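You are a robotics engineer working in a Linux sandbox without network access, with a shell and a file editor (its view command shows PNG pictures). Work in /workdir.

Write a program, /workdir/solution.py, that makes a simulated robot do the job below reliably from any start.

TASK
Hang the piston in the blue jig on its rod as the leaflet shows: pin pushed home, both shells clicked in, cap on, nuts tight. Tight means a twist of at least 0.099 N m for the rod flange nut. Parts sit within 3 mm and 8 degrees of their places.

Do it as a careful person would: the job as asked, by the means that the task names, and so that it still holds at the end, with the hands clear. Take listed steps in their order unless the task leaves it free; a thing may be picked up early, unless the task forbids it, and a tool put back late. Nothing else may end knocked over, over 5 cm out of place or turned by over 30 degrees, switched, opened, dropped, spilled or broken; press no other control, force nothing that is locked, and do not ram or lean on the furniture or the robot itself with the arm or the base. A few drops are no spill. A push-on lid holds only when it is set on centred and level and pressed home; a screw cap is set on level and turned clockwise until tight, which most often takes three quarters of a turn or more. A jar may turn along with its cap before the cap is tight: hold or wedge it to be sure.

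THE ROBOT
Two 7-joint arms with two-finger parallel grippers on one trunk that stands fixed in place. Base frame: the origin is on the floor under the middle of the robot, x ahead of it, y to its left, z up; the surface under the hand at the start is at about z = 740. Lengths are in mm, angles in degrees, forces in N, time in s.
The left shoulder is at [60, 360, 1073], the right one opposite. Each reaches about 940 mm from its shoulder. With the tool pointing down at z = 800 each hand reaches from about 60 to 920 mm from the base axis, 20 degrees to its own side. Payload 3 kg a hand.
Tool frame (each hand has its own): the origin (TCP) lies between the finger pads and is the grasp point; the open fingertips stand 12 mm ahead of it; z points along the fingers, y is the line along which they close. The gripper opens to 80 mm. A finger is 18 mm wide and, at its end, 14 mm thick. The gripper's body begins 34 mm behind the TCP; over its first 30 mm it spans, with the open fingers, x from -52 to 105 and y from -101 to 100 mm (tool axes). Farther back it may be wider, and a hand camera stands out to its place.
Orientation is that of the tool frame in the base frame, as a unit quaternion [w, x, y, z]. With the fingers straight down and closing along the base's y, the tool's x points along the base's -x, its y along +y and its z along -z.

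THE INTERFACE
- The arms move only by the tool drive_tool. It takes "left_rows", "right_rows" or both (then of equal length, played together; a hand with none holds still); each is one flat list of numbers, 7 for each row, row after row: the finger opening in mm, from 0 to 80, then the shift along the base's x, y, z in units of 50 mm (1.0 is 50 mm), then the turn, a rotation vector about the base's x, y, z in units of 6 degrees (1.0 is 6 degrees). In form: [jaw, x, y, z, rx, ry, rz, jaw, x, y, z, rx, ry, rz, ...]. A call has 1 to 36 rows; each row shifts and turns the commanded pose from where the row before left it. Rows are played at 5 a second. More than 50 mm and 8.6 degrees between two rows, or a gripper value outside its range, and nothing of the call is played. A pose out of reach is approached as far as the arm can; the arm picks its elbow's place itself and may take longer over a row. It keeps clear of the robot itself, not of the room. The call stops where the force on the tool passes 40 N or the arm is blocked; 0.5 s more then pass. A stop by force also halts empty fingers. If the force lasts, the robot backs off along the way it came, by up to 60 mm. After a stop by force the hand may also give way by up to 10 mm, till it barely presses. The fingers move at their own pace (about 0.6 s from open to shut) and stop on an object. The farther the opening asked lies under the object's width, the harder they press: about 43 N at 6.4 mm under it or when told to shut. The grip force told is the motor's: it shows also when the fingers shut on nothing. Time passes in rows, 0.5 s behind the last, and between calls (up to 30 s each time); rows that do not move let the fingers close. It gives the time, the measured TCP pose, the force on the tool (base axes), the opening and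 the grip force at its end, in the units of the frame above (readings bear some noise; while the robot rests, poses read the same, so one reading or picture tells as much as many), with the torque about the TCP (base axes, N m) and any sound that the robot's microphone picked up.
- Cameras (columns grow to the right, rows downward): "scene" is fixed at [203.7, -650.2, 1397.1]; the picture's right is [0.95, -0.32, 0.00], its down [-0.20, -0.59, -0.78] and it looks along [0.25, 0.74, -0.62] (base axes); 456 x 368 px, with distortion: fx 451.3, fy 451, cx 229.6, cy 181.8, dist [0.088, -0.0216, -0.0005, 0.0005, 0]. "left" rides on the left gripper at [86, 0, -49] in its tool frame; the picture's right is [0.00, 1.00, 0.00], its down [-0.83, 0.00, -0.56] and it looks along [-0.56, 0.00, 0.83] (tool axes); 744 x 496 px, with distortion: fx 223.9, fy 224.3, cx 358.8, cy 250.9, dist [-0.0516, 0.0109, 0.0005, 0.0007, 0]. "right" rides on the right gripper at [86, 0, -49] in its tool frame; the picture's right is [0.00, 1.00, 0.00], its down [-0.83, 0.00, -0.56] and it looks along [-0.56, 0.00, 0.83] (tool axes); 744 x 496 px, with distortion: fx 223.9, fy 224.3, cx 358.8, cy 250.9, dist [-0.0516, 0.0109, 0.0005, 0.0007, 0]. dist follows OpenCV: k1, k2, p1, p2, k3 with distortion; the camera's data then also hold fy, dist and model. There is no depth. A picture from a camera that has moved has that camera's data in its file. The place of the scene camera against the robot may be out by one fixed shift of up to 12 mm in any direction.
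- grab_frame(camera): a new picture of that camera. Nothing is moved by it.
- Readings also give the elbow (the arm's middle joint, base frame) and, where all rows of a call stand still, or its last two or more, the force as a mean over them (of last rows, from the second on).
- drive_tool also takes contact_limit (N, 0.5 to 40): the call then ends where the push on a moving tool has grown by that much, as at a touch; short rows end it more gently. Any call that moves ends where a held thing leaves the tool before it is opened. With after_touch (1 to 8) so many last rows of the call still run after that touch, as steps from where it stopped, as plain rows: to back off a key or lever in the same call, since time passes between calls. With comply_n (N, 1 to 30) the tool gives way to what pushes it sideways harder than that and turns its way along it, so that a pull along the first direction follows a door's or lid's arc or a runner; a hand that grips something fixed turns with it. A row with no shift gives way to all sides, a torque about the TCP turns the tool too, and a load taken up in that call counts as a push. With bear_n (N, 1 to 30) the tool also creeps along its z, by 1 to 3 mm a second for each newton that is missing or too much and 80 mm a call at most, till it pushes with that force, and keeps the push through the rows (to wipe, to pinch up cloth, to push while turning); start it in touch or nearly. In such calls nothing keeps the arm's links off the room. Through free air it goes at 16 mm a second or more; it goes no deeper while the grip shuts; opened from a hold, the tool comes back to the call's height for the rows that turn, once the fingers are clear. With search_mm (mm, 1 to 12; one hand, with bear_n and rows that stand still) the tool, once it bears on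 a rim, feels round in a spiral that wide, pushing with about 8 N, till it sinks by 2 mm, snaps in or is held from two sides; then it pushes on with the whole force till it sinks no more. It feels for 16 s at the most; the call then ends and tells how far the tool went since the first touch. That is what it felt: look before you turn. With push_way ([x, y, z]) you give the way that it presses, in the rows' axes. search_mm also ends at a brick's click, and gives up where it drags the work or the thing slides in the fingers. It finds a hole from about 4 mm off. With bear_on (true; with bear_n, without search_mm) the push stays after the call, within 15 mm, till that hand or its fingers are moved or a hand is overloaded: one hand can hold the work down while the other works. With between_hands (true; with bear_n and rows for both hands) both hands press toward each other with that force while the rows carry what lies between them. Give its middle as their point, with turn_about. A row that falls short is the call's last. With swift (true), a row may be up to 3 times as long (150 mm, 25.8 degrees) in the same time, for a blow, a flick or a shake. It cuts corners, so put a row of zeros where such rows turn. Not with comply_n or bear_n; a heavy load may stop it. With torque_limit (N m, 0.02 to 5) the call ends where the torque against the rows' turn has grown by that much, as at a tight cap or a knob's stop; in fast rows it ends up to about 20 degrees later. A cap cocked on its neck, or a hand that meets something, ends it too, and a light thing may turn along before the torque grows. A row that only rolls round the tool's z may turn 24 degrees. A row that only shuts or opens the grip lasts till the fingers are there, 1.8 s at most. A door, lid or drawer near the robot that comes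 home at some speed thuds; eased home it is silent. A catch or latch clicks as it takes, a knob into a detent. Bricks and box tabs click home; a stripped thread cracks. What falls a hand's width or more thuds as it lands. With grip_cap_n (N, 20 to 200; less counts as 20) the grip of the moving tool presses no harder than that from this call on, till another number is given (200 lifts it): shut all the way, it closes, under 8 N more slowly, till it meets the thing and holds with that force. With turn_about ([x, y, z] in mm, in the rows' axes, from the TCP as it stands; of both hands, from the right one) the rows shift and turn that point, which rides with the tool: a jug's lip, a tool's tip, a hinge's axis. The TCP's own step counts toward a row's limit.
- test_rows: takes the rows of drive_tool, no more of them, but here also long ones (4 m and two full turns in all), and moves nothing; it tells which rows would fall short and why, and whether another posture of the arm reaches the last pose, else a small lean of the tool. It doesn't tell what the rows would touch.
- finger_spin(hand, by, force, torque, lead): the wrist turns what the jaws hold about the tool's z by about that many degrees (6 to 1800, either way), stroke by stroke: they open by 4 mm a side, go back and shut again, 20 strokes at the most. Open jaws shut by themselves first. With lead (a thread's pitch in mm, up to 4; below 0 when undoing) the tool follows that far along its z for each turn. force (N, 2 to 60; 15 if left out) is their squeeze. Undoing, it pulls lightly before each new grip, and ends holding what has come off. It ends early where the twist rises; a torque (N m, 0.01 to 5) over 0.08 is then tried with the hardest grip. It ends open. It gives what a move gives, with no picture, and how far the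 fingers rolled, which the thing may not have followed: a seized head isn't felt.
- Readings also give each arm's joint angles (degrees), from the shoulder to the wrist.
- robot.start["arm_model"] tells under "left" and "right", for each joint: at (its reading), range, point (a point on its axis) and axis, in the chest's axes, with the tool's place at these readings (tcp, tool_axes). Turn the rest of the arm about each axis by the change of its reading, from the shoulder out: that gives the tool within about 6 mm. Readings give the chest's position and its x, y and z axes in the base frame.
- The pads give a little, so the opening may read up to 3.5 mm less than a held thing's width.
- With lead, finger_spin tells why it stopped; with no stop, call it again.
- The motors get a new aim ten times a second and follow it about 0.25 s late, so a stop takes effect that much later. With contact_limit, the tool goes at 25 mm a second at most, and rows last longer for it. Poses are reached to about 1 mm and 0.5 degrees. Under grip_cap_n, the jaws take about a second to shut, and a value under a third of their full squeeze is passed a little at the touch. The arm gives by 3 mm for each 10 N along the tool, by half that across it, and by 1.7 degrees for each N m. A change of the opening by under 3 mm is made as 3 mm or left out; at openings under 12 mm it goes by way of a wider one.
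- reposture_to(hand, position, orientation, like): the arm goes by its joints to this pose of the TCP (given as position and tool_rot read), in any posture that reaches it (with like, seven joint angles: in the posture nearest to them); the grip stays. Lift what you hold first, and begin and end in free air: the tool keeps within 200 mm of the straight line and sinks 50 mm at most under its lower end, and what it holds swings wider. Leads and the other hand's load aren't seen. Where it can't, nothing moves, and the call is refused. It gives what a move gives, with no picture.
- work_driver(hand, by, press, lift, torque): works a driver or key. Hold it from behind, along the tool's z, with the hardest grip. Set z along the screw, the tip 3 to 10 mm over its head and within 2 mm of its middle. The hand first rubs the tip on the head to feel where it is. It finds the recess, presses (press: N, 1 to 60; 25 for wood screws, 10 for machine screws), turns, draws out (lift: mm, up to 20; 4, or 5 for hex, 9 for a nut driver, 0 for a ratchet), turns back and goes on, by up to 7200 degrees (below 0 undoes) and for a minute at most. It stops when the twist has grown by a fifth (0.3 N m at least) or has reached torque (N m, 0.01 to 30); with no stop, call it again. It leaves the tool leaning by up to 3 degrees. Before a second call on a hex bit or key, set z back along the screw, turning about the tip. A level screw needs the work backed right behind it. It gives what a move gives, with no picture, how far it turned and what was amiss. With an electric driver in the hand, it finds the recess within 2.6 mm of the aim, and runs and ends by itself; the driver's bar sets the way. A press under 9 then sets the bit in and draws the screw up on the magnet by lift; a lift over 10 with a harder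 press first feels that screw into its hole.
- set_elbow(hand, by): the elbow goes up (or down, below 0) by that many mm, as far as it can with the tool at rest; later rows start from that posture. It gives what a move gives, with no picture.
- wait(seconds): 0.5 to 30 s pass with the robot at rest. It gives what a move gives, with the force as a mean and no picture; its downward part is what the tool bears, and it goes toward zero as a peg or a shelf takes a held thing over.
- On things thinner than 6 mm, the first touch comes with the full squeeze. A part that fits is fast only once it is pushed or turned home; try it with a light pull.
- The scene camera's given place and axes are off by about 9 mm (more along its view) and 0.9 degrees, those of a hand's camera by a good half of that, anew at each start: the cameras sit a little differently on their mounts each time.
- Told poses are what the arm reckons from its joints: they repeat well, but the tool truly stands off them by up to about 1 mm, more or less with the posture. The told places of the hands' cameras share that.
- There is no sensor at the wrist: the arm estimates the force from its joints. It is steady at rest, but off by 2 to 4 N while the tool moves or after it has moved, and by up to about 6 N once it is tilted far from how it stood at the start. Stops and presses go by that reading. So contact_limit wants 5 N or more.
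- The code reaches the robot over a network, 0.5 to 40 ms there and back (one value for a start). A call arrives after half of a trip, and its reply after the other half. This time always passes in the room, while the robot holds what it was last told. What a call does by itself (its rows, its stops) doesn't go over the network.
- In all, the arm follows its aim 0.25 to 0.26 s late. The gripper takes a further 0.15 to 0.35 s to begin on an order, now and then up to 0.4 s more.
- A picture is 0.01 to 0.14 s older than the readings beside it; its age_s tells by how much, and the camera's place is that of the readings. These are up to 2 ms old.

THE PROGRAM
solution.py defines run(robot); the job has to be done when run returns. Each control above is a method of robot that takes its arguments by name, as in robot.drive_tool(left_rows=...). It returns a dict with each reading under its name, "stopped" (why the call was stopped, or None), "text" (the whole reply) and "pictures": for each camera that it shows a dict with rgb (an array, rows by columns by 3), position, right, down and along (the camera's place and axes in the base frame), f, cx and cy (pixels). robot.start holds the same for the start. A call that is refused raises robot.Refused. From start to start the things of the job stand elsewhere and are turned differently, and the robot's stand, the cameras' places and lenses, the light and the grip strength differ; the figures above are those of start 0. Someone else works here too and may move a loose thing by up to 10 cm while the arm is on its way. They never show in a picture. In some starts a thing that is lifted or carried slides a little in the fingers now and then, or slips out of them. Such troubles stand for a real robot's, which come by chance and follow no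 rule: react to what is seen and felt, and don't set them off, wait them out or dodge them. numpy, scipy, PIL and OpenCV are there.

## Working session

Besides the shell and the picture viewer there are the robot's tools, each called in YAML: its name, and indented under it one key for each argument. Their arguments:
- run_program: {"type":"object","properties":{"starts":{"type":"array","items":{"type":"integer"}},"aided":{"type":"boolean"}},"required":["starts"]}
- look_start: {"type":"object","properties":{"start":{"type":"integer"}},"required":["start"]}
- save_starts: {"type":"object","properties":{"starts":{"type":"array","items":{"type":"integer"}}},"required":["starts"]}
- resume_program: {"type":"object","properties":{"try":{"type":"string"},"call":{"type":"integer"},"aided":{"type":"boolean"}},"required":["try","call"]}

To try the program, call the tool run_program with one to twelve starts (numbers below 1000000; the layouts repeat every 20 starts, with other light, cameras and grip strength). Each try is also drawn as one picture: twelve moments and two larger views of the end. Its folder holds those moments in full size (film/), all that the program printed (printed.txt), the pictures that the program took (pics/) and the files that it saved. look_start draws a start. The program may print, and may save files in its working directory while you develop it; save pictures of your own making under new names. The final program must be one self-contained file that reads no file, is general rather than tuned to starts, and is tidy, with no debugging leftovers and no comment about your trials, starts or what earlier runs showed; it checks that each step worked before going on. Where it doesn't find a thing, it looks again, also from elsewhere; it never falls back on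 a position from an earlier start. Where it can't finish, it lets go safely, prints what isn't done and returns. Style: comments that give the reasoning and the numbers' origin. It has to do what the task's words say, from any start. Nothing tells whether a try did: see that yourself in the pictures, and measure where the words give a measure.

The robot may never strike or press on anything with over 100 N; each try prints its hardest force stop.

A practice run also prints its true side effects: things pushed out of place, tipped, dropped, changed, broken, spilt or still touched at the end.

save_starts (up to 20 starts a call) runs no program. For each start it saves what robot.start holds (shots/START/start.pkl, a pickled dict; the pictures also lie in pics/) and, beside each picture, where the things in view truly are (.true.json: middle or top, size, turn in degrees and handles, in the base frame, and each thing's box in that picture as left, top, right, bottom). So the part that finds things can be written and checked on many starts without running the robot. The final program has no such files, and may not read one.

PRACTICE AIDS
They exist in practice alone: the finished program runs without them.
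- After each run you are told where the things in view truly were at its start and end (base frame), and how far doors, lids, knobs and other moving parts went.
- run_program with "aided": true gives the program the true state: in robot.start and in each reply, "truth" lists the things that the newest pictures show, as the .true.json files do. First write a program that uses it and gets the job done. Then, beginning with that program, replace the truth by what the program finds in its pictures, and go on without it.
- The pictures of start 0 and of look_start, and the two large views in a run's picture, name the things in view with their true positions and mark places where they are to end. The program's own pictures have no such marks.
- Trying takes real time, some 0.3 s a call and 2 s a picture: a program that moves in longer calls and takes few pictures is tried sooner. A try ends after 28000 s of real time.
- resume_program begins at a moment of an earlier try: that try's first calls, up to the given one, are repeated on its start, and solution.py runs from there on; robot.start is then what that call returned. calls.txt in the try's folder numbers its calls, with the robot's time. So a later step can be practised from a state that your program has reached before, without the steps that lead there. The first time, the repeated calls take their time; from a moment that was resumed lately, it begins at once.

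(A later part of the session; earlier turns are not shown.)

```bash
cd /workdir && cat src/h_hands.py
```

```text
# ---------------------------------------------------------------------------------------------
# Both arms among the things: getting about, looking, picking up and putting down
# ---------------------------------------------------------------------------------------------

UP = np.array([0, 0, STAND_OFF])
MARGIN = 18.0       # room kept on long moves, whose exact way is the robot's own choice

# The jaws may come at a hemmed-in part askew (degrees) and off centre (mm): as they close, they
# push it straight and into their middle.
SQUARE_ON = [(0, 0)]
ANY_WAY = list(product((0, -15, 15, -30, 30), (0, -14, 14, -28, 28)))

Option = namedtuple("Option", "cost arm index tool opened posture")
# What is still to pay from each way of lying; and, for each arm, from each grip by fitting the
# part or by putting it down. `ready` tells of a pose on the bench whether that is the goal.
Route = namedtuple("Route", "to_go finals after ready")


def with_camera_at(point, yaw, tilt):
    """The tool pose that puts the camera there, the tool tilted forward by `tilt`."""
    return pose(point) @ rz(yaw) @ ry(tilt) @ DOWN @ shift(-86, 0, 49)


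def raised(T, z):
    return shift(0, 0, max(z - T[2, 3], 0)) @ T


class Hands:
    def __init__(self, robot, scene):
        readings, self.sounds = dict(robot.start), []
        self.arms = [Arm(robot, side, readings, self.sounds) for side in ("left", "right")]
        self.scene = scene
        self.chosen, self.failed = None, []     # options that led to a setback are shunned

    # ----- choosing among tool poses -----

    def efforts(self, arms, room, tools, shut, opened, way=UP):
        """For each arm, how hard it is to work at each pose (inf: impossible), and the postures.

        The hand needs room there, back along its z, along `way`, and up from the ends of both.
        """
        shut, opened = (np.broadcast_to(x, len(tools)) for x in (shut, opened))
        clear = np.where(hand_height(tools, opened) - room.floor >= TIGHTEST, FAR, 0)
        back = tools @ shift(0, 0, -STAND_OFF)
        tests = [(tools, STAND_OFF), (pose(way / 2) @ tools, 0)] + [
            (shift(0, 0, h) @ end, 0) for end in (pose(way) @ tools, back)
            for h in (0, 30, 60, 100, 150)]
        for poses, swept in tests:
            i = np.flatnonzero(clear >= TIGHTEST)
            clear[i] = np.minimum(clear[i], room.for_hand(poses[i], shut[i], opened[i], swept))
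        result = {}
        for arm in arms:
            cost, postures = np.full(len(tools), np.inf), np.zeros((len(tools), 7))
            # Far over on the other side an arm would meet the parked one.
            i = np.flatnonzero((clear >= TIGHTEST) & (arm.sign * tools[:, 1, 3] > -230))
            if len(i):
                q, strain = arm.chain.reach(tools[i])
                above, there = arm.chain.inverse(pose(UP) @ back[i], q, 12, ease=False)
                free = there & (room.for_balls(*arm.chain.balls(q)) > 10)
                strain = (2 * strain + arm.chain.strain(above)[0]) / 3
                cost[i], postures[i] = np.where(free, strain + 5 * np.exp(-clear[i] / 5), np.inf), q
            for failure in self.failed:
                if failure.arm is arm:
                    cost += [3 * (np.max(gap(T, failure.tool)) < 10) for T in tools]
            result[arm] = cost, postures
        return result

    def easiest(self, room, tools, costs, shut, opened, way=UP):
        """The cheapest option, or None. `costs` has each pose's own cost for each arm."""
        shut, opened = (np.broadcast_to(x, len(tools)) for x in (shut, opened))
        costs = {arm: np.broadcast_to(cost, len(tools)) + 0.4 * arm.parked
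                 for arm, cost in costs.items()}
        untried, best = np.min(list(costs.values()), 0), None
        untried[hand_height(tools, opened) - room.floor < TIGHTEST] = np.inf
        while untried.min() + 1 < (best.cost if best else np.inf):
            i = np.flatnonzero(untried < untried.min() + 2)
            untried[i] = np.inf
            for arm, (effort, postures) in self.efforts(costs, room, tools[i], shut[i], opened[i],
                                                        way).items():
                total = effort + costs[arm][i]
                k = total.argmin()
                if total[k] < (best.cost if best else np.inf):
                    best = Option(total[k], arm, i[k], tools[i[k]], opened[i[k]], postures[k])
        return best

    def choose(self, purpose, *arguments):
        self.chosen = self.easiest(*arguments)
        if self.chosen is None:
            raise Setback(f"there is no room to {purpose}")
        return self.chosen

    # ----- getting about -----

    def hop(self, arm, goal, posture):
        """Go straight if the goal is near, else up, across by the joints, and down again."""
        room, start, chain = self.scene.room(), arm.aim, arm.chain
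        levels = np.arange(min(start[2, 3], goal[2, 3]), 1220, 25)
        ups, overs = (np.array([raised(T, z) for z in levels]) for T in (start, goal))
        if posture is None:
            posture = chain.reach(goal[None])[0][0]
        q_ups, up = chain.inverse(ups, np.tile(arm.joints, (len(levels), 1)), 25, ease=False)
        q_overs, over = chain.inverse(overs, np.tile(posture, (len(levels), 1)), 25, ease=False)
        ends = arm.clearance(room, np.array([start, goal]))
        if (np.abs(q_overs[0] - arm.joints).max() < 35
                and arm.clearance(room, between(start, goal)) > min(8, ends - 1)):
            arm.glide(goal)
            return True
        for k in np.flatnonzero(up & over):
            stops = chain.course(q_ups[k], q_overs[k])
            q = np.vstack([spaced(a, b, 4) for a, b in zip(stops, stops[1:])])
            if (room.for_balls(*chain.balls(q)).min() > 10
                    and arm.clearance(room, chain.forward(q)[0]) > MARGIN):
                if ups[k][2, 3] > start[2, 3]:
                    arm.glide(ups[k])
                    if np.abs(arm.joints - q_ups[k]).max() > 15:    # it picked another elbow
                        return self.hop(arm, goal, posture)
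                tools = [*chain.forward(stops)[0][1:-1], overs[k]]
                if not all(arm.swing(tool, q) for tool, q in zip(tools, stops[1:])):
                    return False
                if overs[k][2, 3] > goal[2, 3]:
                    arm.glide(goal)
                return True
        return False

    def travel(self, arm, goal, posture=None):
        """Bring the arm to a free pose; the other one makes way."""
        for other in self.arms:
            if other is not arm:
                self.park(other)
        self.move(arm, goal, posture)
        arm.parked = False

    def move(self, arm, goal, posture=None):
        arm.parked = False
        neutral = shift(420, arm.sign * 200, 1080) @ DOWN
        if not (self.hop(arm, goal, posture)
                or self.hop(arm, neutral, None) and self.hop(arm, goal, posture)):
            raise Setback(f"there is no clear way for the {arm.side} arm")

    def park(self, arm):
        if not arm.parked:
            self.move(arm, shift(300, arm.sign * 660, 990) @ DOWN)
            arm.parked = True

    # ----- looking -----

    def inspect(self, arm, near, posture, point):
        """Come to the pose by way of two that see the point from beside and from straight above.

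        Returns the pictures from these poses, as far as there is room for them.
        """
        room, stops = self.scene.room(), []
        camera = near @ inv(arm.tool_in_camera)
        sides = [pose(point) @ rz(a) @ pose(-point) for a in (40, -40, 25, -25)]
        overs = [pose((point - camera[:3, 3]) * (share, share, 0)) for share in (1, 0.7)]
        slanted = angle(camera[:3, 3] - point, UP) > 25 and angle(camera[:3, 2], -UP) < 42
        for moves in [sides] + [overs] * (slanted and not arm.part):
            tools = np.array([shift(0, 0, h) @ move @ near for h in (10, 35, 70) for move in moves])
            q, there = arm.chain.inverse(tools, np.tile(posture, (len(tools), 1)), 25, ease=False)
            there &= room.for_balls(*arm.chain.balls(q)) > 10
            stops += islice((stop for stop in zip(tools[there], q[there]) if arm.clearance(
                room, between(pose(4 * UP) @ stop[0], stop[0], 25)) > 10), 1)
        views = []
        for stop in (*stops, (near, posture)):
            self.travel(arm, *stop)
            views.append(arm.look())
        return views

    def survey(self):
        """Pictures of the whole work place, five with each hand, from over the tallest things."""
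        views = []
        for arm, dy in zip(self.arms, (0, -60)):    # more of the parts lie to the right
            arm.set_jaw(80)
            for x, y, z, yaw, tilt in ((-110, 50, 280, 0, 20), (-110, 200, 280, 0, 20),
                                       (20, 210, 280, -60, 20), (20, 70, 290, -110, 25),
                                       (-20, 110, 280, -30, 0)):
                point = self.scene.beside_jig(x, arm.sign * y + dy, z)
                point[0] = min(point[0], 690)       # farther out the arm cannot rise from there
                self.travel(arm, with_camera_at(point, arm.sign * yaw, tilt))
                views.append(arm.look())
        return views

    def look_around(self, point):
        """Pictures of a place from three sides, as near as there is room for."""
        views = []
        for heading in (0, 75, -75):
            tools, costs = [], []
            for off, tilt, distance in product((0, -25, 25), (5, 25), (190, 250, 320)):
                aimed = with_camera_at(point, heading + off, tilt)
                along = aimed[:3, :3] @ (-0.56, 0, 0.83)
                tools.append(pose(-distance * along) @ aimed)
                costs.append(distance / 60 + abs(off) / 30)
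            option = self.easiest(self.scene.room(), np.array(tools),
                                  dict.fromkeys(self.arms, costs), 80, 80)
            if option:
                option.arm.set_jaw(80)
                self.travel(option.arm, option.tool, option.posture)
                views.append(option.arm.look())
        return views

    def find(self, part):
        """Look for a lost part: in its seat, where it was lost, and all over the work place."""
        if part.body is None and part.last is not None:
            heights = [part.seat.at(0)[2, 3]] if part.lost_over_seat else []
            for z in (*heights, self.scene.floor + 10):
                views = self.look_around(np.r_[part.last[:2], z])
                if views and self.scene.locate(part, views, part.last, (150, 150)):
                    return
        if part.body is None:
            self.scene.take_stock(self.survey())
        if part.lost_over_seat and part.seat.hides:
            part.body = part.seat.landings(part)[0]
        if part.body is None:
            self.scene.decoys.clear()
            raise Setback(f"the {part.name} was not found")

    def confirm(self, part, views):
        """Find the part again in near pictures; someone may have moved it by up to 100 mm."""
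        body, middle = part.body, part.middle
        if not any(self.scene.locate(part, views, middle, (half, half)) for half in (25, 130)):
            self.scene.decoys.append(body)
            part.lose()
            raise Setback(f"the {part.name} is no longer where it was seen")

    def check_grip(self, arm, views):
        """Fit the held part anew. Only a clearly better fit shows that it slid between the pads."""
        body, screens = arm.part.body, self.scene.bodies(arm.part.body)
        loose = Body(body.solid, body.T, SLID, pivot=body.pivot, held=True)
        slides = [(x, 0, z, 0, 0, 0) for r in (3.5, 7) for x, z in arc(r, 0, 135, 4)]
        slid = refit(loose, views, screens, [*slides, (0, 0, 0, 0, 10, 0), (0, 0, 0, 0, 20, 0)])
        stayed = refit(body, views, screens)
        if slid.score > max(stayed.score + 0.15, SURE):
            arm.part.body = slid
        elif stayed.score > DOUBTFUL:
            arm.part.body = stayed

    # ----- picking up and putting down -----

    def best_grip(self, part, T, route, ways=SQUARE_ON, stay=None):
        """The cheapest way to take the part from the pose T; better still near the pose `stay`."""
        kind, room = part.kind, self.scene.room(part.body)
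        itself = Room(-np.inf, [Body(part.solid, T)])
        skin = apply(T, part.solid.skin[::3])
        onward = {arm: np.minimum(route.finals[arm], route.after) for arm in self.arms}
        usable = np.isfinite(np.min(list(onward.values()), 0)) & kind.off_bench(
            shift(0, 0, -room.floor) @ T, kind.slack)
        choices = []
        for k, (askew, off) in product(np.flatnonzero(usable), ways):
            square = T @ kind.grips[k]
            tool = pose(square[:3, 3], rz(askew) @ square) @ shift(0, off, 0)
            opened = kind.width[k] + kind.slack[k] + 2 * abs(off) + abs(askew) / 3
            extra = 0
            if askew or off:
                pushed = apply(tool @ inv(square), skin)
                if (opened > 80 or itself.for_hand(tool[None], opened, opened, STAND_OFF)[0] < 3
                        or room.tree.query(pushed, distance_upper_bound=3)[0].min() < 3):
                    continue
                extra = 3 + (abs(askew) + abs(off)) / 8
            choices.append((k, tool, opened, MOVE + kind.cost[k] + extra))
        if not choices:
            return None
        index, tools, opened, cost = map(np.array, zip(*choices))
        costs = {arm: cost + onward[arm][index] for arm in self.arms}
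        if stay:
            costs[stay.arm] -= [1.5 * (np.max(gap(tool, stay.tool)) < 14) for tool in tools]
        option = self.easiest(room, tools, costs, kind.width[index], opened)
        return option and option._replace(index=index[option.index])

    def approach(self, part, route):
        """Stand off the part, ready to grip it, if there is room; near pictures may change that."""
        if self.best_grip(part, part.body.T, route, ANY_WAY) is None:
            self.confirm(part, self.look_around(part.middle))
        before = None
        for _ in range(4):
            option = self.chosen = self.best_grip(part, part.body.T, route, ANY_WAY, before)
            if option is None:
                return None
            option.arm.set_jaw(option.opened)
            if before and before.arm is option.arm and np.max(gap(option.tool, before.tool)) < 15:
                return option
            before, stand_off = option, option.tool @ shift(0, 0, -STAND_OFF)
            self.confirm(part, self.inspect(option.arm, stand_off, option.posture, part.middle))
        raise Setback(f"the pictures of the {part.name} disagree")

    def drag(self, part, route):
        """Draw a part that cannot be gripped 60 mm along the bench, under one open fingertip."""
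        T, room = part.body.T, self.scene.room(part.body)
        skin = apply(T, part.solid.skin)
        top, points = skin[skin[:, 2] > skin[:, 2].max() - 1], []
        while len(top):
            patch = norm(top - top[0]) < 16
            points.append(top[patch].mean(0))
            top = top[~patch]
        # A leaning finger bears with the lower edge of its tip, whose middle is 47 mm off the TCP.
        tools = np.array([pose(point) @ rz(yaw) @ ry(180 + lean)
                          @ shift(7 * np.sign(lean), side, -12.2 - 0.03 * abs(lean))
                          for point in points for yaw in range(0, 360, 20)
                          for lean in (0, -18, 18, 35) for side in (-47, 47)])
        costs = np.repeat(norm(np.array(points) - part.middle) / 20, len(tools) // len(points))
        least = min(room.tree.query(skin)[0].min(), 3) - 0.5

        def hardship(way):
            then = self.best_grip(part, pose(way) @ T, route)
            return then.cost if then else 200 - room.tree.query(part.middle + way + UP)[0]

        ways = [way for way in np.c_[circle(60, n=16), np.zeros(16)]
                if self.scene.on_bench(part.middle + way)
                and room.tree.query(skin + spaced(0 * way, way, 6)[:, None])[0].min() > least]
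        for way in sorted(ways, key=hardship):
            option = self.easiest(room, tools, dict.fromkeys(self.arms, costs), 80, 80, way)
            if option:
                break
        else:
            raise Setback(f"there is no room to take the {part.name}")
        self.chosen, arm, before = option, option.arm, part.middle
        arm.set_jaw(80)
        stand_off = option.tool @ shift(0, 0, -STAND_OFF)
        self.confirm(part, self.inspect(arm, stand_off, option.posture, before))
        if norm(part.middle - before) < 6:
            goal = pose(part.middle - before) @ option.tool
            arm.way_out = stand_off
            arm.creep(shift(0, 0, 3) @ goal)
            if arm.creep(shift(0, 0, -5) @ goal, step=1):
                part.lose(pose(way))
                arm.way_out = pose(way + UP) @ goal
                arm.line(pose(way) @ arm.aim, 5, bear_n=5, push_way=[0, 0, -1])
            arm.withdraw()

    def pick(self, part, option):
        arm, width = option.arm, part.kind.width[option.index]
        arm.way_out = option.tool @ shift(0, 0, -STAND_OFF)
        arm.glide(arm.way_out)
        arm.creep(option.tool)
        part.body.score = 0.0       # should this grip fail, the part has to be found afresh
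        if gap(arm.tool, option.tool)[0] > 3:
            raise Setback(f"the fingers met something on their way to the {part.name}")
        arm.set_jaw(0)
        # The pads give, so the opening may read up to 3.5 mm less than the part's width.
        if not max(width - 4, 0.4) < arm.width < width + 2.5:
            arm.set_jaw(option.opened)
            raise Setback(f"the fingers missed the {part.name}")
        # The closing pads have centred and squared the part; the rest of the miss stays.
        grip = part.kind.grips[option.index]
        miss = inv(arm.tool) @ part.body.T @ grip
        held = shift(miss[0, 3], 0, miss[2, 3]) @ ry(turn_of(miss)[1]) @ inv(grip)
        # How high and how level it lay is known better than where it lay along the pads.
        level = ry(np.degrees(np.arctan2(arm.tool[2, 0], arm.tool[2, 2])))
        prior = HELD if part.body.prior[2] < 1 else SLID
        part.body = Body(part.solid, held, prior, level, grip[:3, 3], held=True)
        arm.part, arm.grip, arm.held_width = part, grip, arm.width
        arm.way_out = pose(UP) @ arm.aim
        arm.withdraw()

    def spots(self, part, near):
        """Free places on the bench, the roomy and near ones first."""
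        grid = np.array([self.scene.beside_jig(x, y) for x in range(-170, 111, 20)
                         for y in range(-290, 216, 20)])
        points = self.scene.room().points
        free = cKDTree(points[:, :2]).query(grid[:, :2])[0]
        free -= norm(part.solid.a - part.solid.middle).max()
        cost = norm((grid - near)[:, :2]) / 150 + 4 * np.exp(-free / 35)
        cost[free < 15] = np.inf
        while np.isfinite(cost.min()):
            spot = grid[cost.argmin()]
            cost[norm(grid - spot) < 55] = np.inf
            yield spot

    def plan_drop(self, arm, route):
        """Where and how to let the held part go, so that it can be taken well from there."""
        part, room, best = arm.part, self.scene.room(), None
        opened = arm.width + LET_GO
        ways = [(route.to_go[k] + cost, T @ twin, rest, height)
                for k, rest in enumerate(part.kind.rests) for T, height, cost in rest.drops
                for twin in part.kind.twins]
        over_bench = hand_height(np.array([way[1] for way in ways]) @ inv(part.body.T), opened)
        # A part that has slid in the fingers may have to be let go a little over the bench.
        lifts = np.maximum(TIGHTEST + 0.1 - over_bench, 0)
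        costs = np.array([way[0] for way in ways]) + 4 * np.maximum(lifts - 2, 0)
        for way in np.argsort(costs)[:4]:
            _, T, rest, height = ways[way]
            for count, spot in enumerate(islice(self.spots(part, arm.tool[:3, 3]), 10)):
                if best and best[0] < costs[way] + 4 + 0.7 * count:
                    break
                places = np.array([pose(spot) @ rz(yaw) for yaw in range(0, 360, 20)])
                poses = places @ shift(0, 0, lifts[way]) @ T
                tools = poses @ inv(part.body.T)
                effort, postures = self.efforts([arm], room, tools, arm.width, opened)[arm]
                for k in np.argsort(effort)[:min(5, np.isfinite(effort).sum())]:
                    lies = places[k] @ rest.T
                    then = None if route.ready(lies) else self.best_grip(part, lies, route)
                    total = effort[k] + 0.3 * count + costs[way] - ways[way][0] + (
                        0 if route.ready(lies) else then.cost if then else 100)
                    if not best or total < best[0]:
                        option = Option(total, arm, k, tools[k], opened, postures[k])
                        best = total, option, poses[k], part.lying(lies, rest.prior), height
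        if not best:
            raise Setback(f"there is no room to put the {part.name} down")
        return best[1:]

    def put_down(self, arm):
        part = arm.part
        self.chosen, drop, lying, height = self.plan_drop(arm, part.route)
        self.travel(arm, pose(UP) @ self.chosen.tool, self.chosen.posture)
        self.check_grip(arm, [arm.look()])
        goal = drop @ inv(part.body.T)
        arm.way_out = pose(UP) @ goal
        arm.glide(pose(UP * 0.6) @ goal)
        # A part that is to stand on the bench is taken 4 mm on, slowly, till it is felt to.
        if not arm.creep(shift(0, 0, 0 if height else 4) @ goal) and not height:
            arm.creep(shift(0, 0, -4) @ goal, step=1)
        self.let_go(arm, lying)

    def let_go(self, arm, body):
        arm.part.body, arm.part = body, None
        arm.set_jaw(arm.width + LET_GO)
        arm.way_out = arm.aim @ shift(0, 0, -STAND_OFF)
        arm.withdraw()

    def fetch(self, part, route, done):
        """Shift and turn the part till `done` says so, or an arm holds it by a grip to fit it."""
        part.route = route
        for _ in range(8):
            self.find(part)
            if done():
                return None
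            option = self.approach(part, route)
            if done():
                return None
            if option is None:
                self.drag(part, route)
                continue
            self.pick(part, option)
            if route.finals[option.arm][option.index] < route.after[option.index]:
                return option.arm
            self.put_down(option.arm)
        raise Setback(f"the {part.name} would not lie as it should")

    def recover(self):
        """Get the hands free and empty after a setback."""
        if self.chosen:
            self.failed.append(self.chosen)
        for arm in self.arms:
            arm.withdraw()
            if arm.part:
                self.put_down(arm)
```

```bash
cd /workdir && cat src/i_job.py
```

```text
# ---------------------------------------------------------------------------------------------
# The job
# ---------------------------------------------------------------------------------------------

TRIES = 12          # for each step
PITCH = 1.25        # of the studs' M8 thread
THREAD = 7.0        # a nut slips over the stud's end till it is this far over the cap
TORQUE = 0.125      # N m: a quarter over the 0.099 asked for, as the wrist's reading is rough
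BIG_END = shift(0, 0, ROD_LENGTH)
HOLLOW = 11.2       # this deep in a shell, the corners of shut fingertips are 4 mm over it
# The holes take a miss of about 0.6 mm. They are felt for on a golden spiral, out to 3.2 mm.
SPIRAL = np.vstack([arc(0.5 * np.sqrt(k), 137.5 * k, 0, 1) for k in range(1, 42)])


class Seat:
    """A part's place: its pose T in the frame of a host, and the way out of it from there.

    Along that way the part meets a rim at `rim` if it is off centre; it is fed in down to
    `stop`, and is in from `enough`. From the rim it is tried again at the shifts `tries`. Once
    it is let go it lies in one of the poses `lies` (from its place), most likely the first. In a
    seat that `hides` it, it is hard to see but can be felt.
    """

    def __init__(self, host, T, rim, stop, enough, way=(0, 0, 1), tries=SPIRAL,
                 lies=(np.eye(4),), hides=False):
        self.host, self.T, self.rim, self.stop, self.enough = host, T, rim, stop, enough
        self.own_way, self.free = np.array(way, float), rim + 12
        self.lies, self.hides = lies, hides
        across = np.eye(3)[self.own_way == 0]
        self.tries = np.vstack([(0, 0), *tries]) @ across

    @property
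    def way(self):
        return (self.host.T @ self.T)[:3, :3] @ self.own_way

    def at(self, distance):
        return pose(self.way * distance) @ self.host.T @ self.T

    def landings(self, part):
        return [Body(part.solid, self.at(0) @ T, SEATED, self.at(0)) for T in self.lies]

    def holds(self, part):
        if part.body is None or part.body.held:
            return False
        off = inv(self.at(0)) @ part.body.T
        out = off[:3, 3] @ self.own_way
        tilt = min(angle(off[:3, :3] @ twin[:3, :3] @ self.own_way, self.own_way)
                   for twin in part.kind.twins)
        return norm(off[:3, 3] - out * self.own_way) < 4 and out < self.enough + 2 and tilt < 15


class Job:
    def __init__(self, robot):
        self.rod, self.cap = Part("rod", ROD_KIND), Part("cap", CAP_KIND)
        self.pin = Part("pin", PIN_KIND)
        self.copper = Part("copper shell", SHELL_KIND, copper=True)
        self.silver = Part("silver shell", SHELL_KIND, copper=False)
        self.nuts = [Part("first nut", NUT_KIND), Part("second nut", NUT_KIND)]
        # Large parts are looked for first, since their edges would mislead the search for small.
        self.scene = Scene([self.rod, self.cap, self.pin, self.copper, self.silver, *self.nuts])
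        self.hands = Hands(robot, self.scene)
        self.rolled = dict.fromkeys(self.nuts, 0.0)     # how far each nut has been turned
        self.steps = [
            ("find the jig and the parts", self.look_over),
            ("stand the rod in the piston", self.fit_rod),
            ("push the pin home", self.fit_pin),
            ("click the copper shell into the rod", self.fit_copper),
            ("click the silver shell into the cap", self.fit_silver),
            ("put the cap on", self.fit_cap),
            ("tighten the first nut", lambda: self.fit_nut(self.nuts[0], -STUD_Y)),
            ("turn the piston square again", self.square_up),
            ("tighten the second nut", lambda: self.fit_nut(self.nuts[1], STUD_Y)),
            ("turn the piston square again", self.square_up),
            ("take the hands clear", self.stand_back),
        ]

    def run(self):
        for k, (_, step) in enumerate(self.steps):
            if not self.attempt(step):
                self.attempt(self.stand_back)
                print("Not done:", "; ".join(name for name, _ in self.steps[k:-1]) or "hands clear")
                return
        print("Done: pin home, both shells clicked in, cap on, both nuts tight.")

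    def attempt(self, step):
        self.hands.failed.clear()
        self.hands.sounds.clear()
        for tried in range(TRIES):
            try:
                if tried:
                    self.hands.recover()
                step()
                return True
            except Setback as setback:
                print(f"Setback: {setback}")
        return False

    # ----- what all parts have in common -----

    def route_to(self, part, seat):
        """What it costs to reach the seat with each grip and arm, and so from each way of lying."""
        kind, finals, lowest = part.kind, {}, max(seat.stop, 0)
        i = np.flatnonzero(kind.final)
        efforts = self.hands.efforts(self.hands.arms, self.scene.room(part.body),
                                     seat.at(lowest) @ kind.grips[i], kind.width[i],
                                     kind.width[i] + LET_GO, seat.way * (seat.free - lowest))
        for arm, (effort, _) in efforts.items():
            costs = np.full(len(kind.grips), np.inf)
            costs[i] = effort
            finals[arm] = kind.any_twin(costs)
        to_go, after = kind.route(np.min(list(finals.values()), 0))
        if not np.isfinite(to_go).any():
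            self.hands.failed.clear()
            raise Setback(f"there is no room to fit the {part.name}")
        return Route(to_go, finals, after, lambda T: False)

    def sight(self, host, views):
        """Fit the host anew, from the posture in which the hand will work on it."""
        loose, screens = host is self.cap.body, self.scene.bodies(host)
        found = refit(host, views, screens, NUDGES[:3] * loose)
        if found.score < SURE:      # between the posts the work can turn by 5 degrees either way
            found = refit(host, views, screens, [(0, 0, 0, 0, 0, a) for a in (5, 10)])
        if found.score > DOUBTFUL:
            host.T = found.T
        elif loose:
            self.cap.lose()
            raise Setback("the cap is not where it was left")
        elif found.score < DOUBTFUL / 2:
            raise Setback("the work does not stand in the jig as it did")

    def bring(self, part, seat):
        """Bring the part into its seat. Returns the arm that holds it (None if it lay there)."""
        hands = self.hands
        part.seat = seat
        if seat.holds(part):
            return None
        arm = hands.fetch(part, self.route_to(part, seat), lambda: seat.holds(part))
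        if arm is None:
            return None
        twins, lowest = part.kind.twins, max(seat.stop, 0)
        option = hands.choose(f"fit the {part.name}", self.scene.room(),
                              seat.at(lowest) @ twins @ arm.grip, {arm: 0}, arm.width,
                              arm.width + LET_GO, seat.way * (seat.free - lowest))

        def tool_at(distance):
            return seat.at(distance) @ twins[option.index] @ inv(part.body.T)

        def is_in():
            return (arm.tool[:3, 3] - tool_at(0)[:3, 3]) @ seat.way < seat.enough

        views = hands.inspect(arm, tool_at(seat.free), option.posture, seat.at(seat.rim)[:3, 3])
        hands.check_grip(arm, views)
        self.sight(seat.host, views)
        arm.way_out = tool_at(seat.free)
        arm.glide(arm.way_out)
        for aside in seat.tries @ seat.at(0)[:3, :3].T:
            arm.creep(pose(aside) @ tool_at(seat.rim + 3))
            # The arm stops 0.25 s late: slowly over the rim, lest the part turn in the fingers.
            if not arm.creep(pose(aside) @ tool_at(max(seat.rim - 9, seat.stop)), 6, step=0.7):
                arm.creep(pose(aside) @ tool_at(seat.stop), step=2.5)
            if is_in():
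                return arm
        raise Setback(f"the {part.name} would not go in")

    def place(self, part, seat):
        """Bring the part into its seat and leave it there."""
        arm = self.bring(part, seat)
        if arm:
            self.hands.let_go(arm, seat.landings(part)[0])
        return arm

    def bear_on(self, purpose, host, tools, opening, way, without=None):
        """Bring an empty hand, seeing the host on the way, to `way` off one of these tool poses.

        The poses are in the host's frame. Returns the arm, that pose in the base frame, and the
        pictures.
        """
        option = self.hands.choose(purpose, self.scene.room(without), host.T @ np.array(tools),
                                   dict.fromkeys(self.hands.arms, 0), opening, opening, way)
        arm = option.arm
        arm.set_jaw(opening)
        views = self.hands.inspect(arm, pose(way) @ option.tool, option.posture, option.tool[:3, 3])
        self.sight(host, views)
        goal = host.T @ tools[option.index]
        arm.way_out = pose(way) @ goal
        arm.glide(arm.way_out)
        return arm, goal, views

    # ----- the steps -----

    def look_over(self):
        scene, hands = self.scene, self.hands
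        for arm in hands.arms:
            arm.glide(raised(arm.aim, scene.floor + 70))
            arm.set_jaw(80)
            arm.mount.T = mount_from_pads(arm.look())
        for arm, y in zip(hands.arms * 2, (80, -80, 280, -280)):
            hands.travel(arm, with_camera_at((520, y, 1170), 0, 20))
            if scene.find_jig(arm.look()):
                views = hands.survey()
                if scene.calibrate(views):
                    scene.take_stock(views)
                    return
        raise Setback("the jig was not found")

    def fit_rod(self):
        # The small end comes to stand on the piston's floor, its bore 0.5 mm under the piston's.
        piston = self.scene.fixed["piston"]
        arm = self.place(self.rod, Seat(piston, shift(0, 0, -0.5), rim=29, stop=-4, enough=2.5,
                                        tries=[(0.6 * k * s, 0) for k in range(1, 8)
                                               for s in (1, -1)]))
        rod = Body(ROD, piston.T, (1, 1, 0.3, 0.3, 0.3, 2), piston.T, BIG_END[:3, 3])
        if arm:
            rod = refit(rod, [arm.look()], self.scene.bodies(self.rod.body))
            if rod.score < DOUBTFUL:
                self.rod.lose()
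                raise Setback("the rod does not stand in the piston")
        self.scene.loose.remove(self.rod)
        self.scene.fixed["rod"] = rod

    def fit_pin(self):
        # The fingers can carry the pin to 21 mm from home, where it is well into the small end.
        piston = self.scene.fixed["piston"]
        seat = Seat(piston, np.eye(4), rim=58, stop=21, enough=25, way=(-1, 0, 0),
                    lies=[shift(-out, 0, 0) for out in (21, 28, 35, 42)])
        self.place(self.pin, seat)
        # Home is 2 mm inside the boss. The edge of one finger's tip fits into the bore.
        opening, short = 28, 5
        tools = [shift(-PIN_LENGTH / 2 - short, 0, 0) @ ry(lean) @ TIP_EDGE
                 @ shift(0, side * (opening / 2 + 6.5), 0)
                 for lean in (153, 148) for side in (1, -1)]
        arm, goal, _ = self.bear_on("push the pin", piston, tools, opening, seat.way * 35,
                                    self.pin.body)
        for force in (12, 25):
            arm.creep(pose(-seat.way * (short + 6)) @ goal, force, step=2)
            left = (arm.tool[:3, 3] - goal[:3, 3]) @ seat.way + short
            if left < 1.5:
                break
        arm.withdraw()
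        if left > 2.5:
            raise Setback("the pin sticks")
        self.scene.loose.remove(self.pin)

    def press_tools(self, T):
        """Shut fingertips in a shell's hollow: upright, or tilted to pass under the studs."""
        tools = [DOWN @ shift(0, 0, -12.2)] + [
            shift(2, 0, 0) @ ry(-130) @ TIP_EDGE @ rz(camera) for camera in (0, 180)]
        return np.array([T @ shift(0, 0, -HOLLOW) @ rz(side) @ tool
                         for side in (0, 180) for tool in tools])

    def shell_seat(self, host, T, rim):
        # The shell is let go 7.3 mm high, with the fingertips 1 mm over the joint face.
        lies = [shift(x, 0, 1) @ rx(roll) for x in (0, 4, -4) for roll in (0, 22, -22, 45, -45)]
        return Seat(host, T, rim, stop=SHELL_OVERLAP + 1.8, enough=11.5, tries=circle(1.5, n=4),
                    lies=lies, hides=True)

    def clicked(self):
        return any("snap" in sound for sound in self.hands.sounds)

    def press(self, shell, seat, forces):
        arm, goal, views = self.bear_on(f"press the {shell.name}", seat.host,
                                        self.press_tools(seat.T), 0, UP, shell.body)
        # A shell that lies rolled in its seat jams. So the fingertips, spread to cover both its
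        # ends, first feel whether one stands over the joint face; the pictures then tell which.
        arm.set_jaw(19)
        arm.creep(shift(0, 0, HOLLOW + 1) @ goal, 6, step=1.5)
        if arm.tool[2, 3] - goal[2, 3] > HOLLOW + 4:
            rolled = [body for body, T in zip(seat.landings(shell), seat.lies) if T[2, 2] < 1]
            screens = self.scene.bodies(shell.body)
            shell.body = max((settle(body, views, screens) for body in rolled),
                             key=lambda body: body.score)
            raise Setback(f"the {shell.name} lies rolled in its seat")
        arm.glide(shift(0, 0, HOLLOW + 6) @ goal)
        arm.set_jaw(0)
        for force in forces:
            if not self.clicked():
                arm.creep(shift(0, 0, -22) @ goal, force, step=2)
        arm.withdraw()

    def line_up(self, shell, seat):
        """Shut the pads on the faces of the bore, which pushes back a shell that stands out."""
        tools = [seat.T @ twin @ grip.T for twin in HALF_TURN
                 for grip in grips((0, 18, -3), "x", [180, 210, 240, 255, 270], 7, 22)]
        arm, goal, _ = self.bear_on(f"line the {shell.name} up", seat.host, tools, 46, UP,
                                    shell.body)
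        if not arm.creep(goal):
            arm.set_jaw(0)
            arm.set_jaw(34)
        arm.withdraw()

    def click_in(self, shell, seat):
        if not self.clicked():
            self.place(shell, seat)
            self.press(shell, seat, (12, 22, 30))
        if not self.clicked():
            self.line_up(shell, seat)
            self.press(shell, seat, (12, 24, 30, 36))
        if not self.clicked():
            shell.lose()
            raise Setback(f"the {shell.name} did not click")
        self.scene.loose.remove(shell)

    def fit_copper(self):
        rod = self.scene.fixed["rod"]
        self.click_in(self.copper, self.shell_seat(rod, BIG_END, rim=STUD_LENGTH + 10))
        rod.solid = rod.solid.joined(SHELL, BIG_END[:3, 3])

    def fit_silver(self):
        cap, hands = self.cap, self.hands

        def ready(T):
            """The cap lies bore up on the bench, with room to lay the shell in and to press it."""
            if T[2, 2] > -0.995 or T[2, 3] > self.scene.floor + CAP_HEIGHT + 2:
                return False
            room = self.scene.room(cap.body, self.silver.body)
            laying = shift(0, 0, SHELL_OVERLAP + 2) @ T @ rx(180) @ SHELL_KIND.grips[:4]
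            options = [hands.easiest(room, tools, dict.fromkeys(hands.arms, 0), 0, 30)
                       for tools in (laying, self.press_tools(T @ rx(180)))]
            return all(option and option.cost < 4.5 for option in options)

        to_go, after = CAP_KIND.route(np.inf, home=BORE_UP)
        never = dict.fromkeys(hands.arms, np.full(len(after), np.inf))
        hands.fetch(cap, Route(to_go, never, after, ready), lambda: ready(cap.body.T))
        self.click_in(self.silver, self.shell_seat(cap.body, rx(180), rim=SADDLE))
        cap.solid = cap.body.solid = CAP.joined(shell_solid(-1))

    def fit_cap(self):
        rod = self.scene.fixed["rod"]
        self.place(self.cap, Seat(rod, BIG_END, rim=STUD_LENGTH, stop=-4, enough=2.5))
        self.scene.loose.remove(self.cap)
        rod.solid = rod.solid.joined(self.cap.solid, BIG_END[:3, 3])

    def fit_nut(self, nut, y):
        rod = self.scene.fixed["rod"]
        T = BIG_END @ shift(0, y, CAP_HEIGHT)
        seat = Seat(rod, T, rim=STUD_LENGTH - CAP_HEIGHT, stop=3, enough=8.8,
                    lies=[shift(0, 0, z) for z in (THREAD, THREAD / 2, 0)], hides=True)
        tools = T @ NUT_KIND.grips[NUT_KIND.final]

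        def height():
            """The tool's height over its last place: 1 mm more, to keep the tips off the cap."""
            return shift(0, 0, max(THREAD - self.rolled[nut] * PITCH / 360, 1))

        arm = self.bring(nut, seat)
        if arm:
            self.rolled[nut], nut.body, arm.part = 0.0, seat.landings(nut)[0], None
        else:
            arm, goal, _ = self.bear_on("turn the nut", rod, height() @ tools, 24, UP / 2, nut.body)
            arm.creep(goal)
        # The tool does not follow the thread well by itself, so it is set lower between turns.
        for _ in range(8):
            stopped = arm.call("finger_spin", hand=arm.side, by=600, torque=TORQUE, lead=PITCH)
            self.rolled[nut] += arm.readings.pop("fingers rolled", 0)
            arm.aim, arm.jaw = arm.tool, arm.width
            gone = arm.width < 18       # the jaws end 8 mm wider than what they held
            if stopped or gone:
                break
            arm.creep(shift(0, 0, (rod.T @ height() @ tools[0] - arm.aim)[2, 3]) @ arm.aim)
        arm.set_jaw(24)
        arm.way_out = pose(UP) @ arm.aim
        arm.withdraw()
        if gone or not stopped:
            nut.lose()
        # A twist that rises before four fifths of the thread are run down is not the seat's.
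        if gone or "torque asked for" not in stopped or self.rolled[nut] < 0.8 * THREAD / PITCH * 360:
            raise Setback(f"the {nut.name} is not tight ({stopped[:80]})")
        self.scene.loose.remove(nut)
        rod.solid = rod.solid.joined(NUT, T[:3, 3])

    def square_up(self):
        """Tightening turns the work till the rod meets the posts. Flat pads turn it back."""
        rod, jig = self.scene.fixed["rod"], self.scene.fixed["jig"]
        tools = [BIG_END @ shift(0, 0, CAP_HEIGHT + 3) @ rz(side) @ DOWN for side in (90, -90)]
        arm, goal, _ = self.bear_on("turn the piston back", rod, tools, 40, UP)
        back = rz(-turn_of(inv(jig.T) @ rod.T)[2])
        goal = pose(goal[:3, 3], back @ goal)
        if arm.creep(goal):
            raise Setback("the fingers met the cap")
        arm.set_jaw(0)
        arm.set_jaw(40)
        arm.withdraw()
        rod.T = rod.T @ back

    def stand_back(self):
        self.hands.recover()
        for arm in self.hands.arms:
            self.hands.park(arm)


def run(robot):
    Job(robot).run()
```

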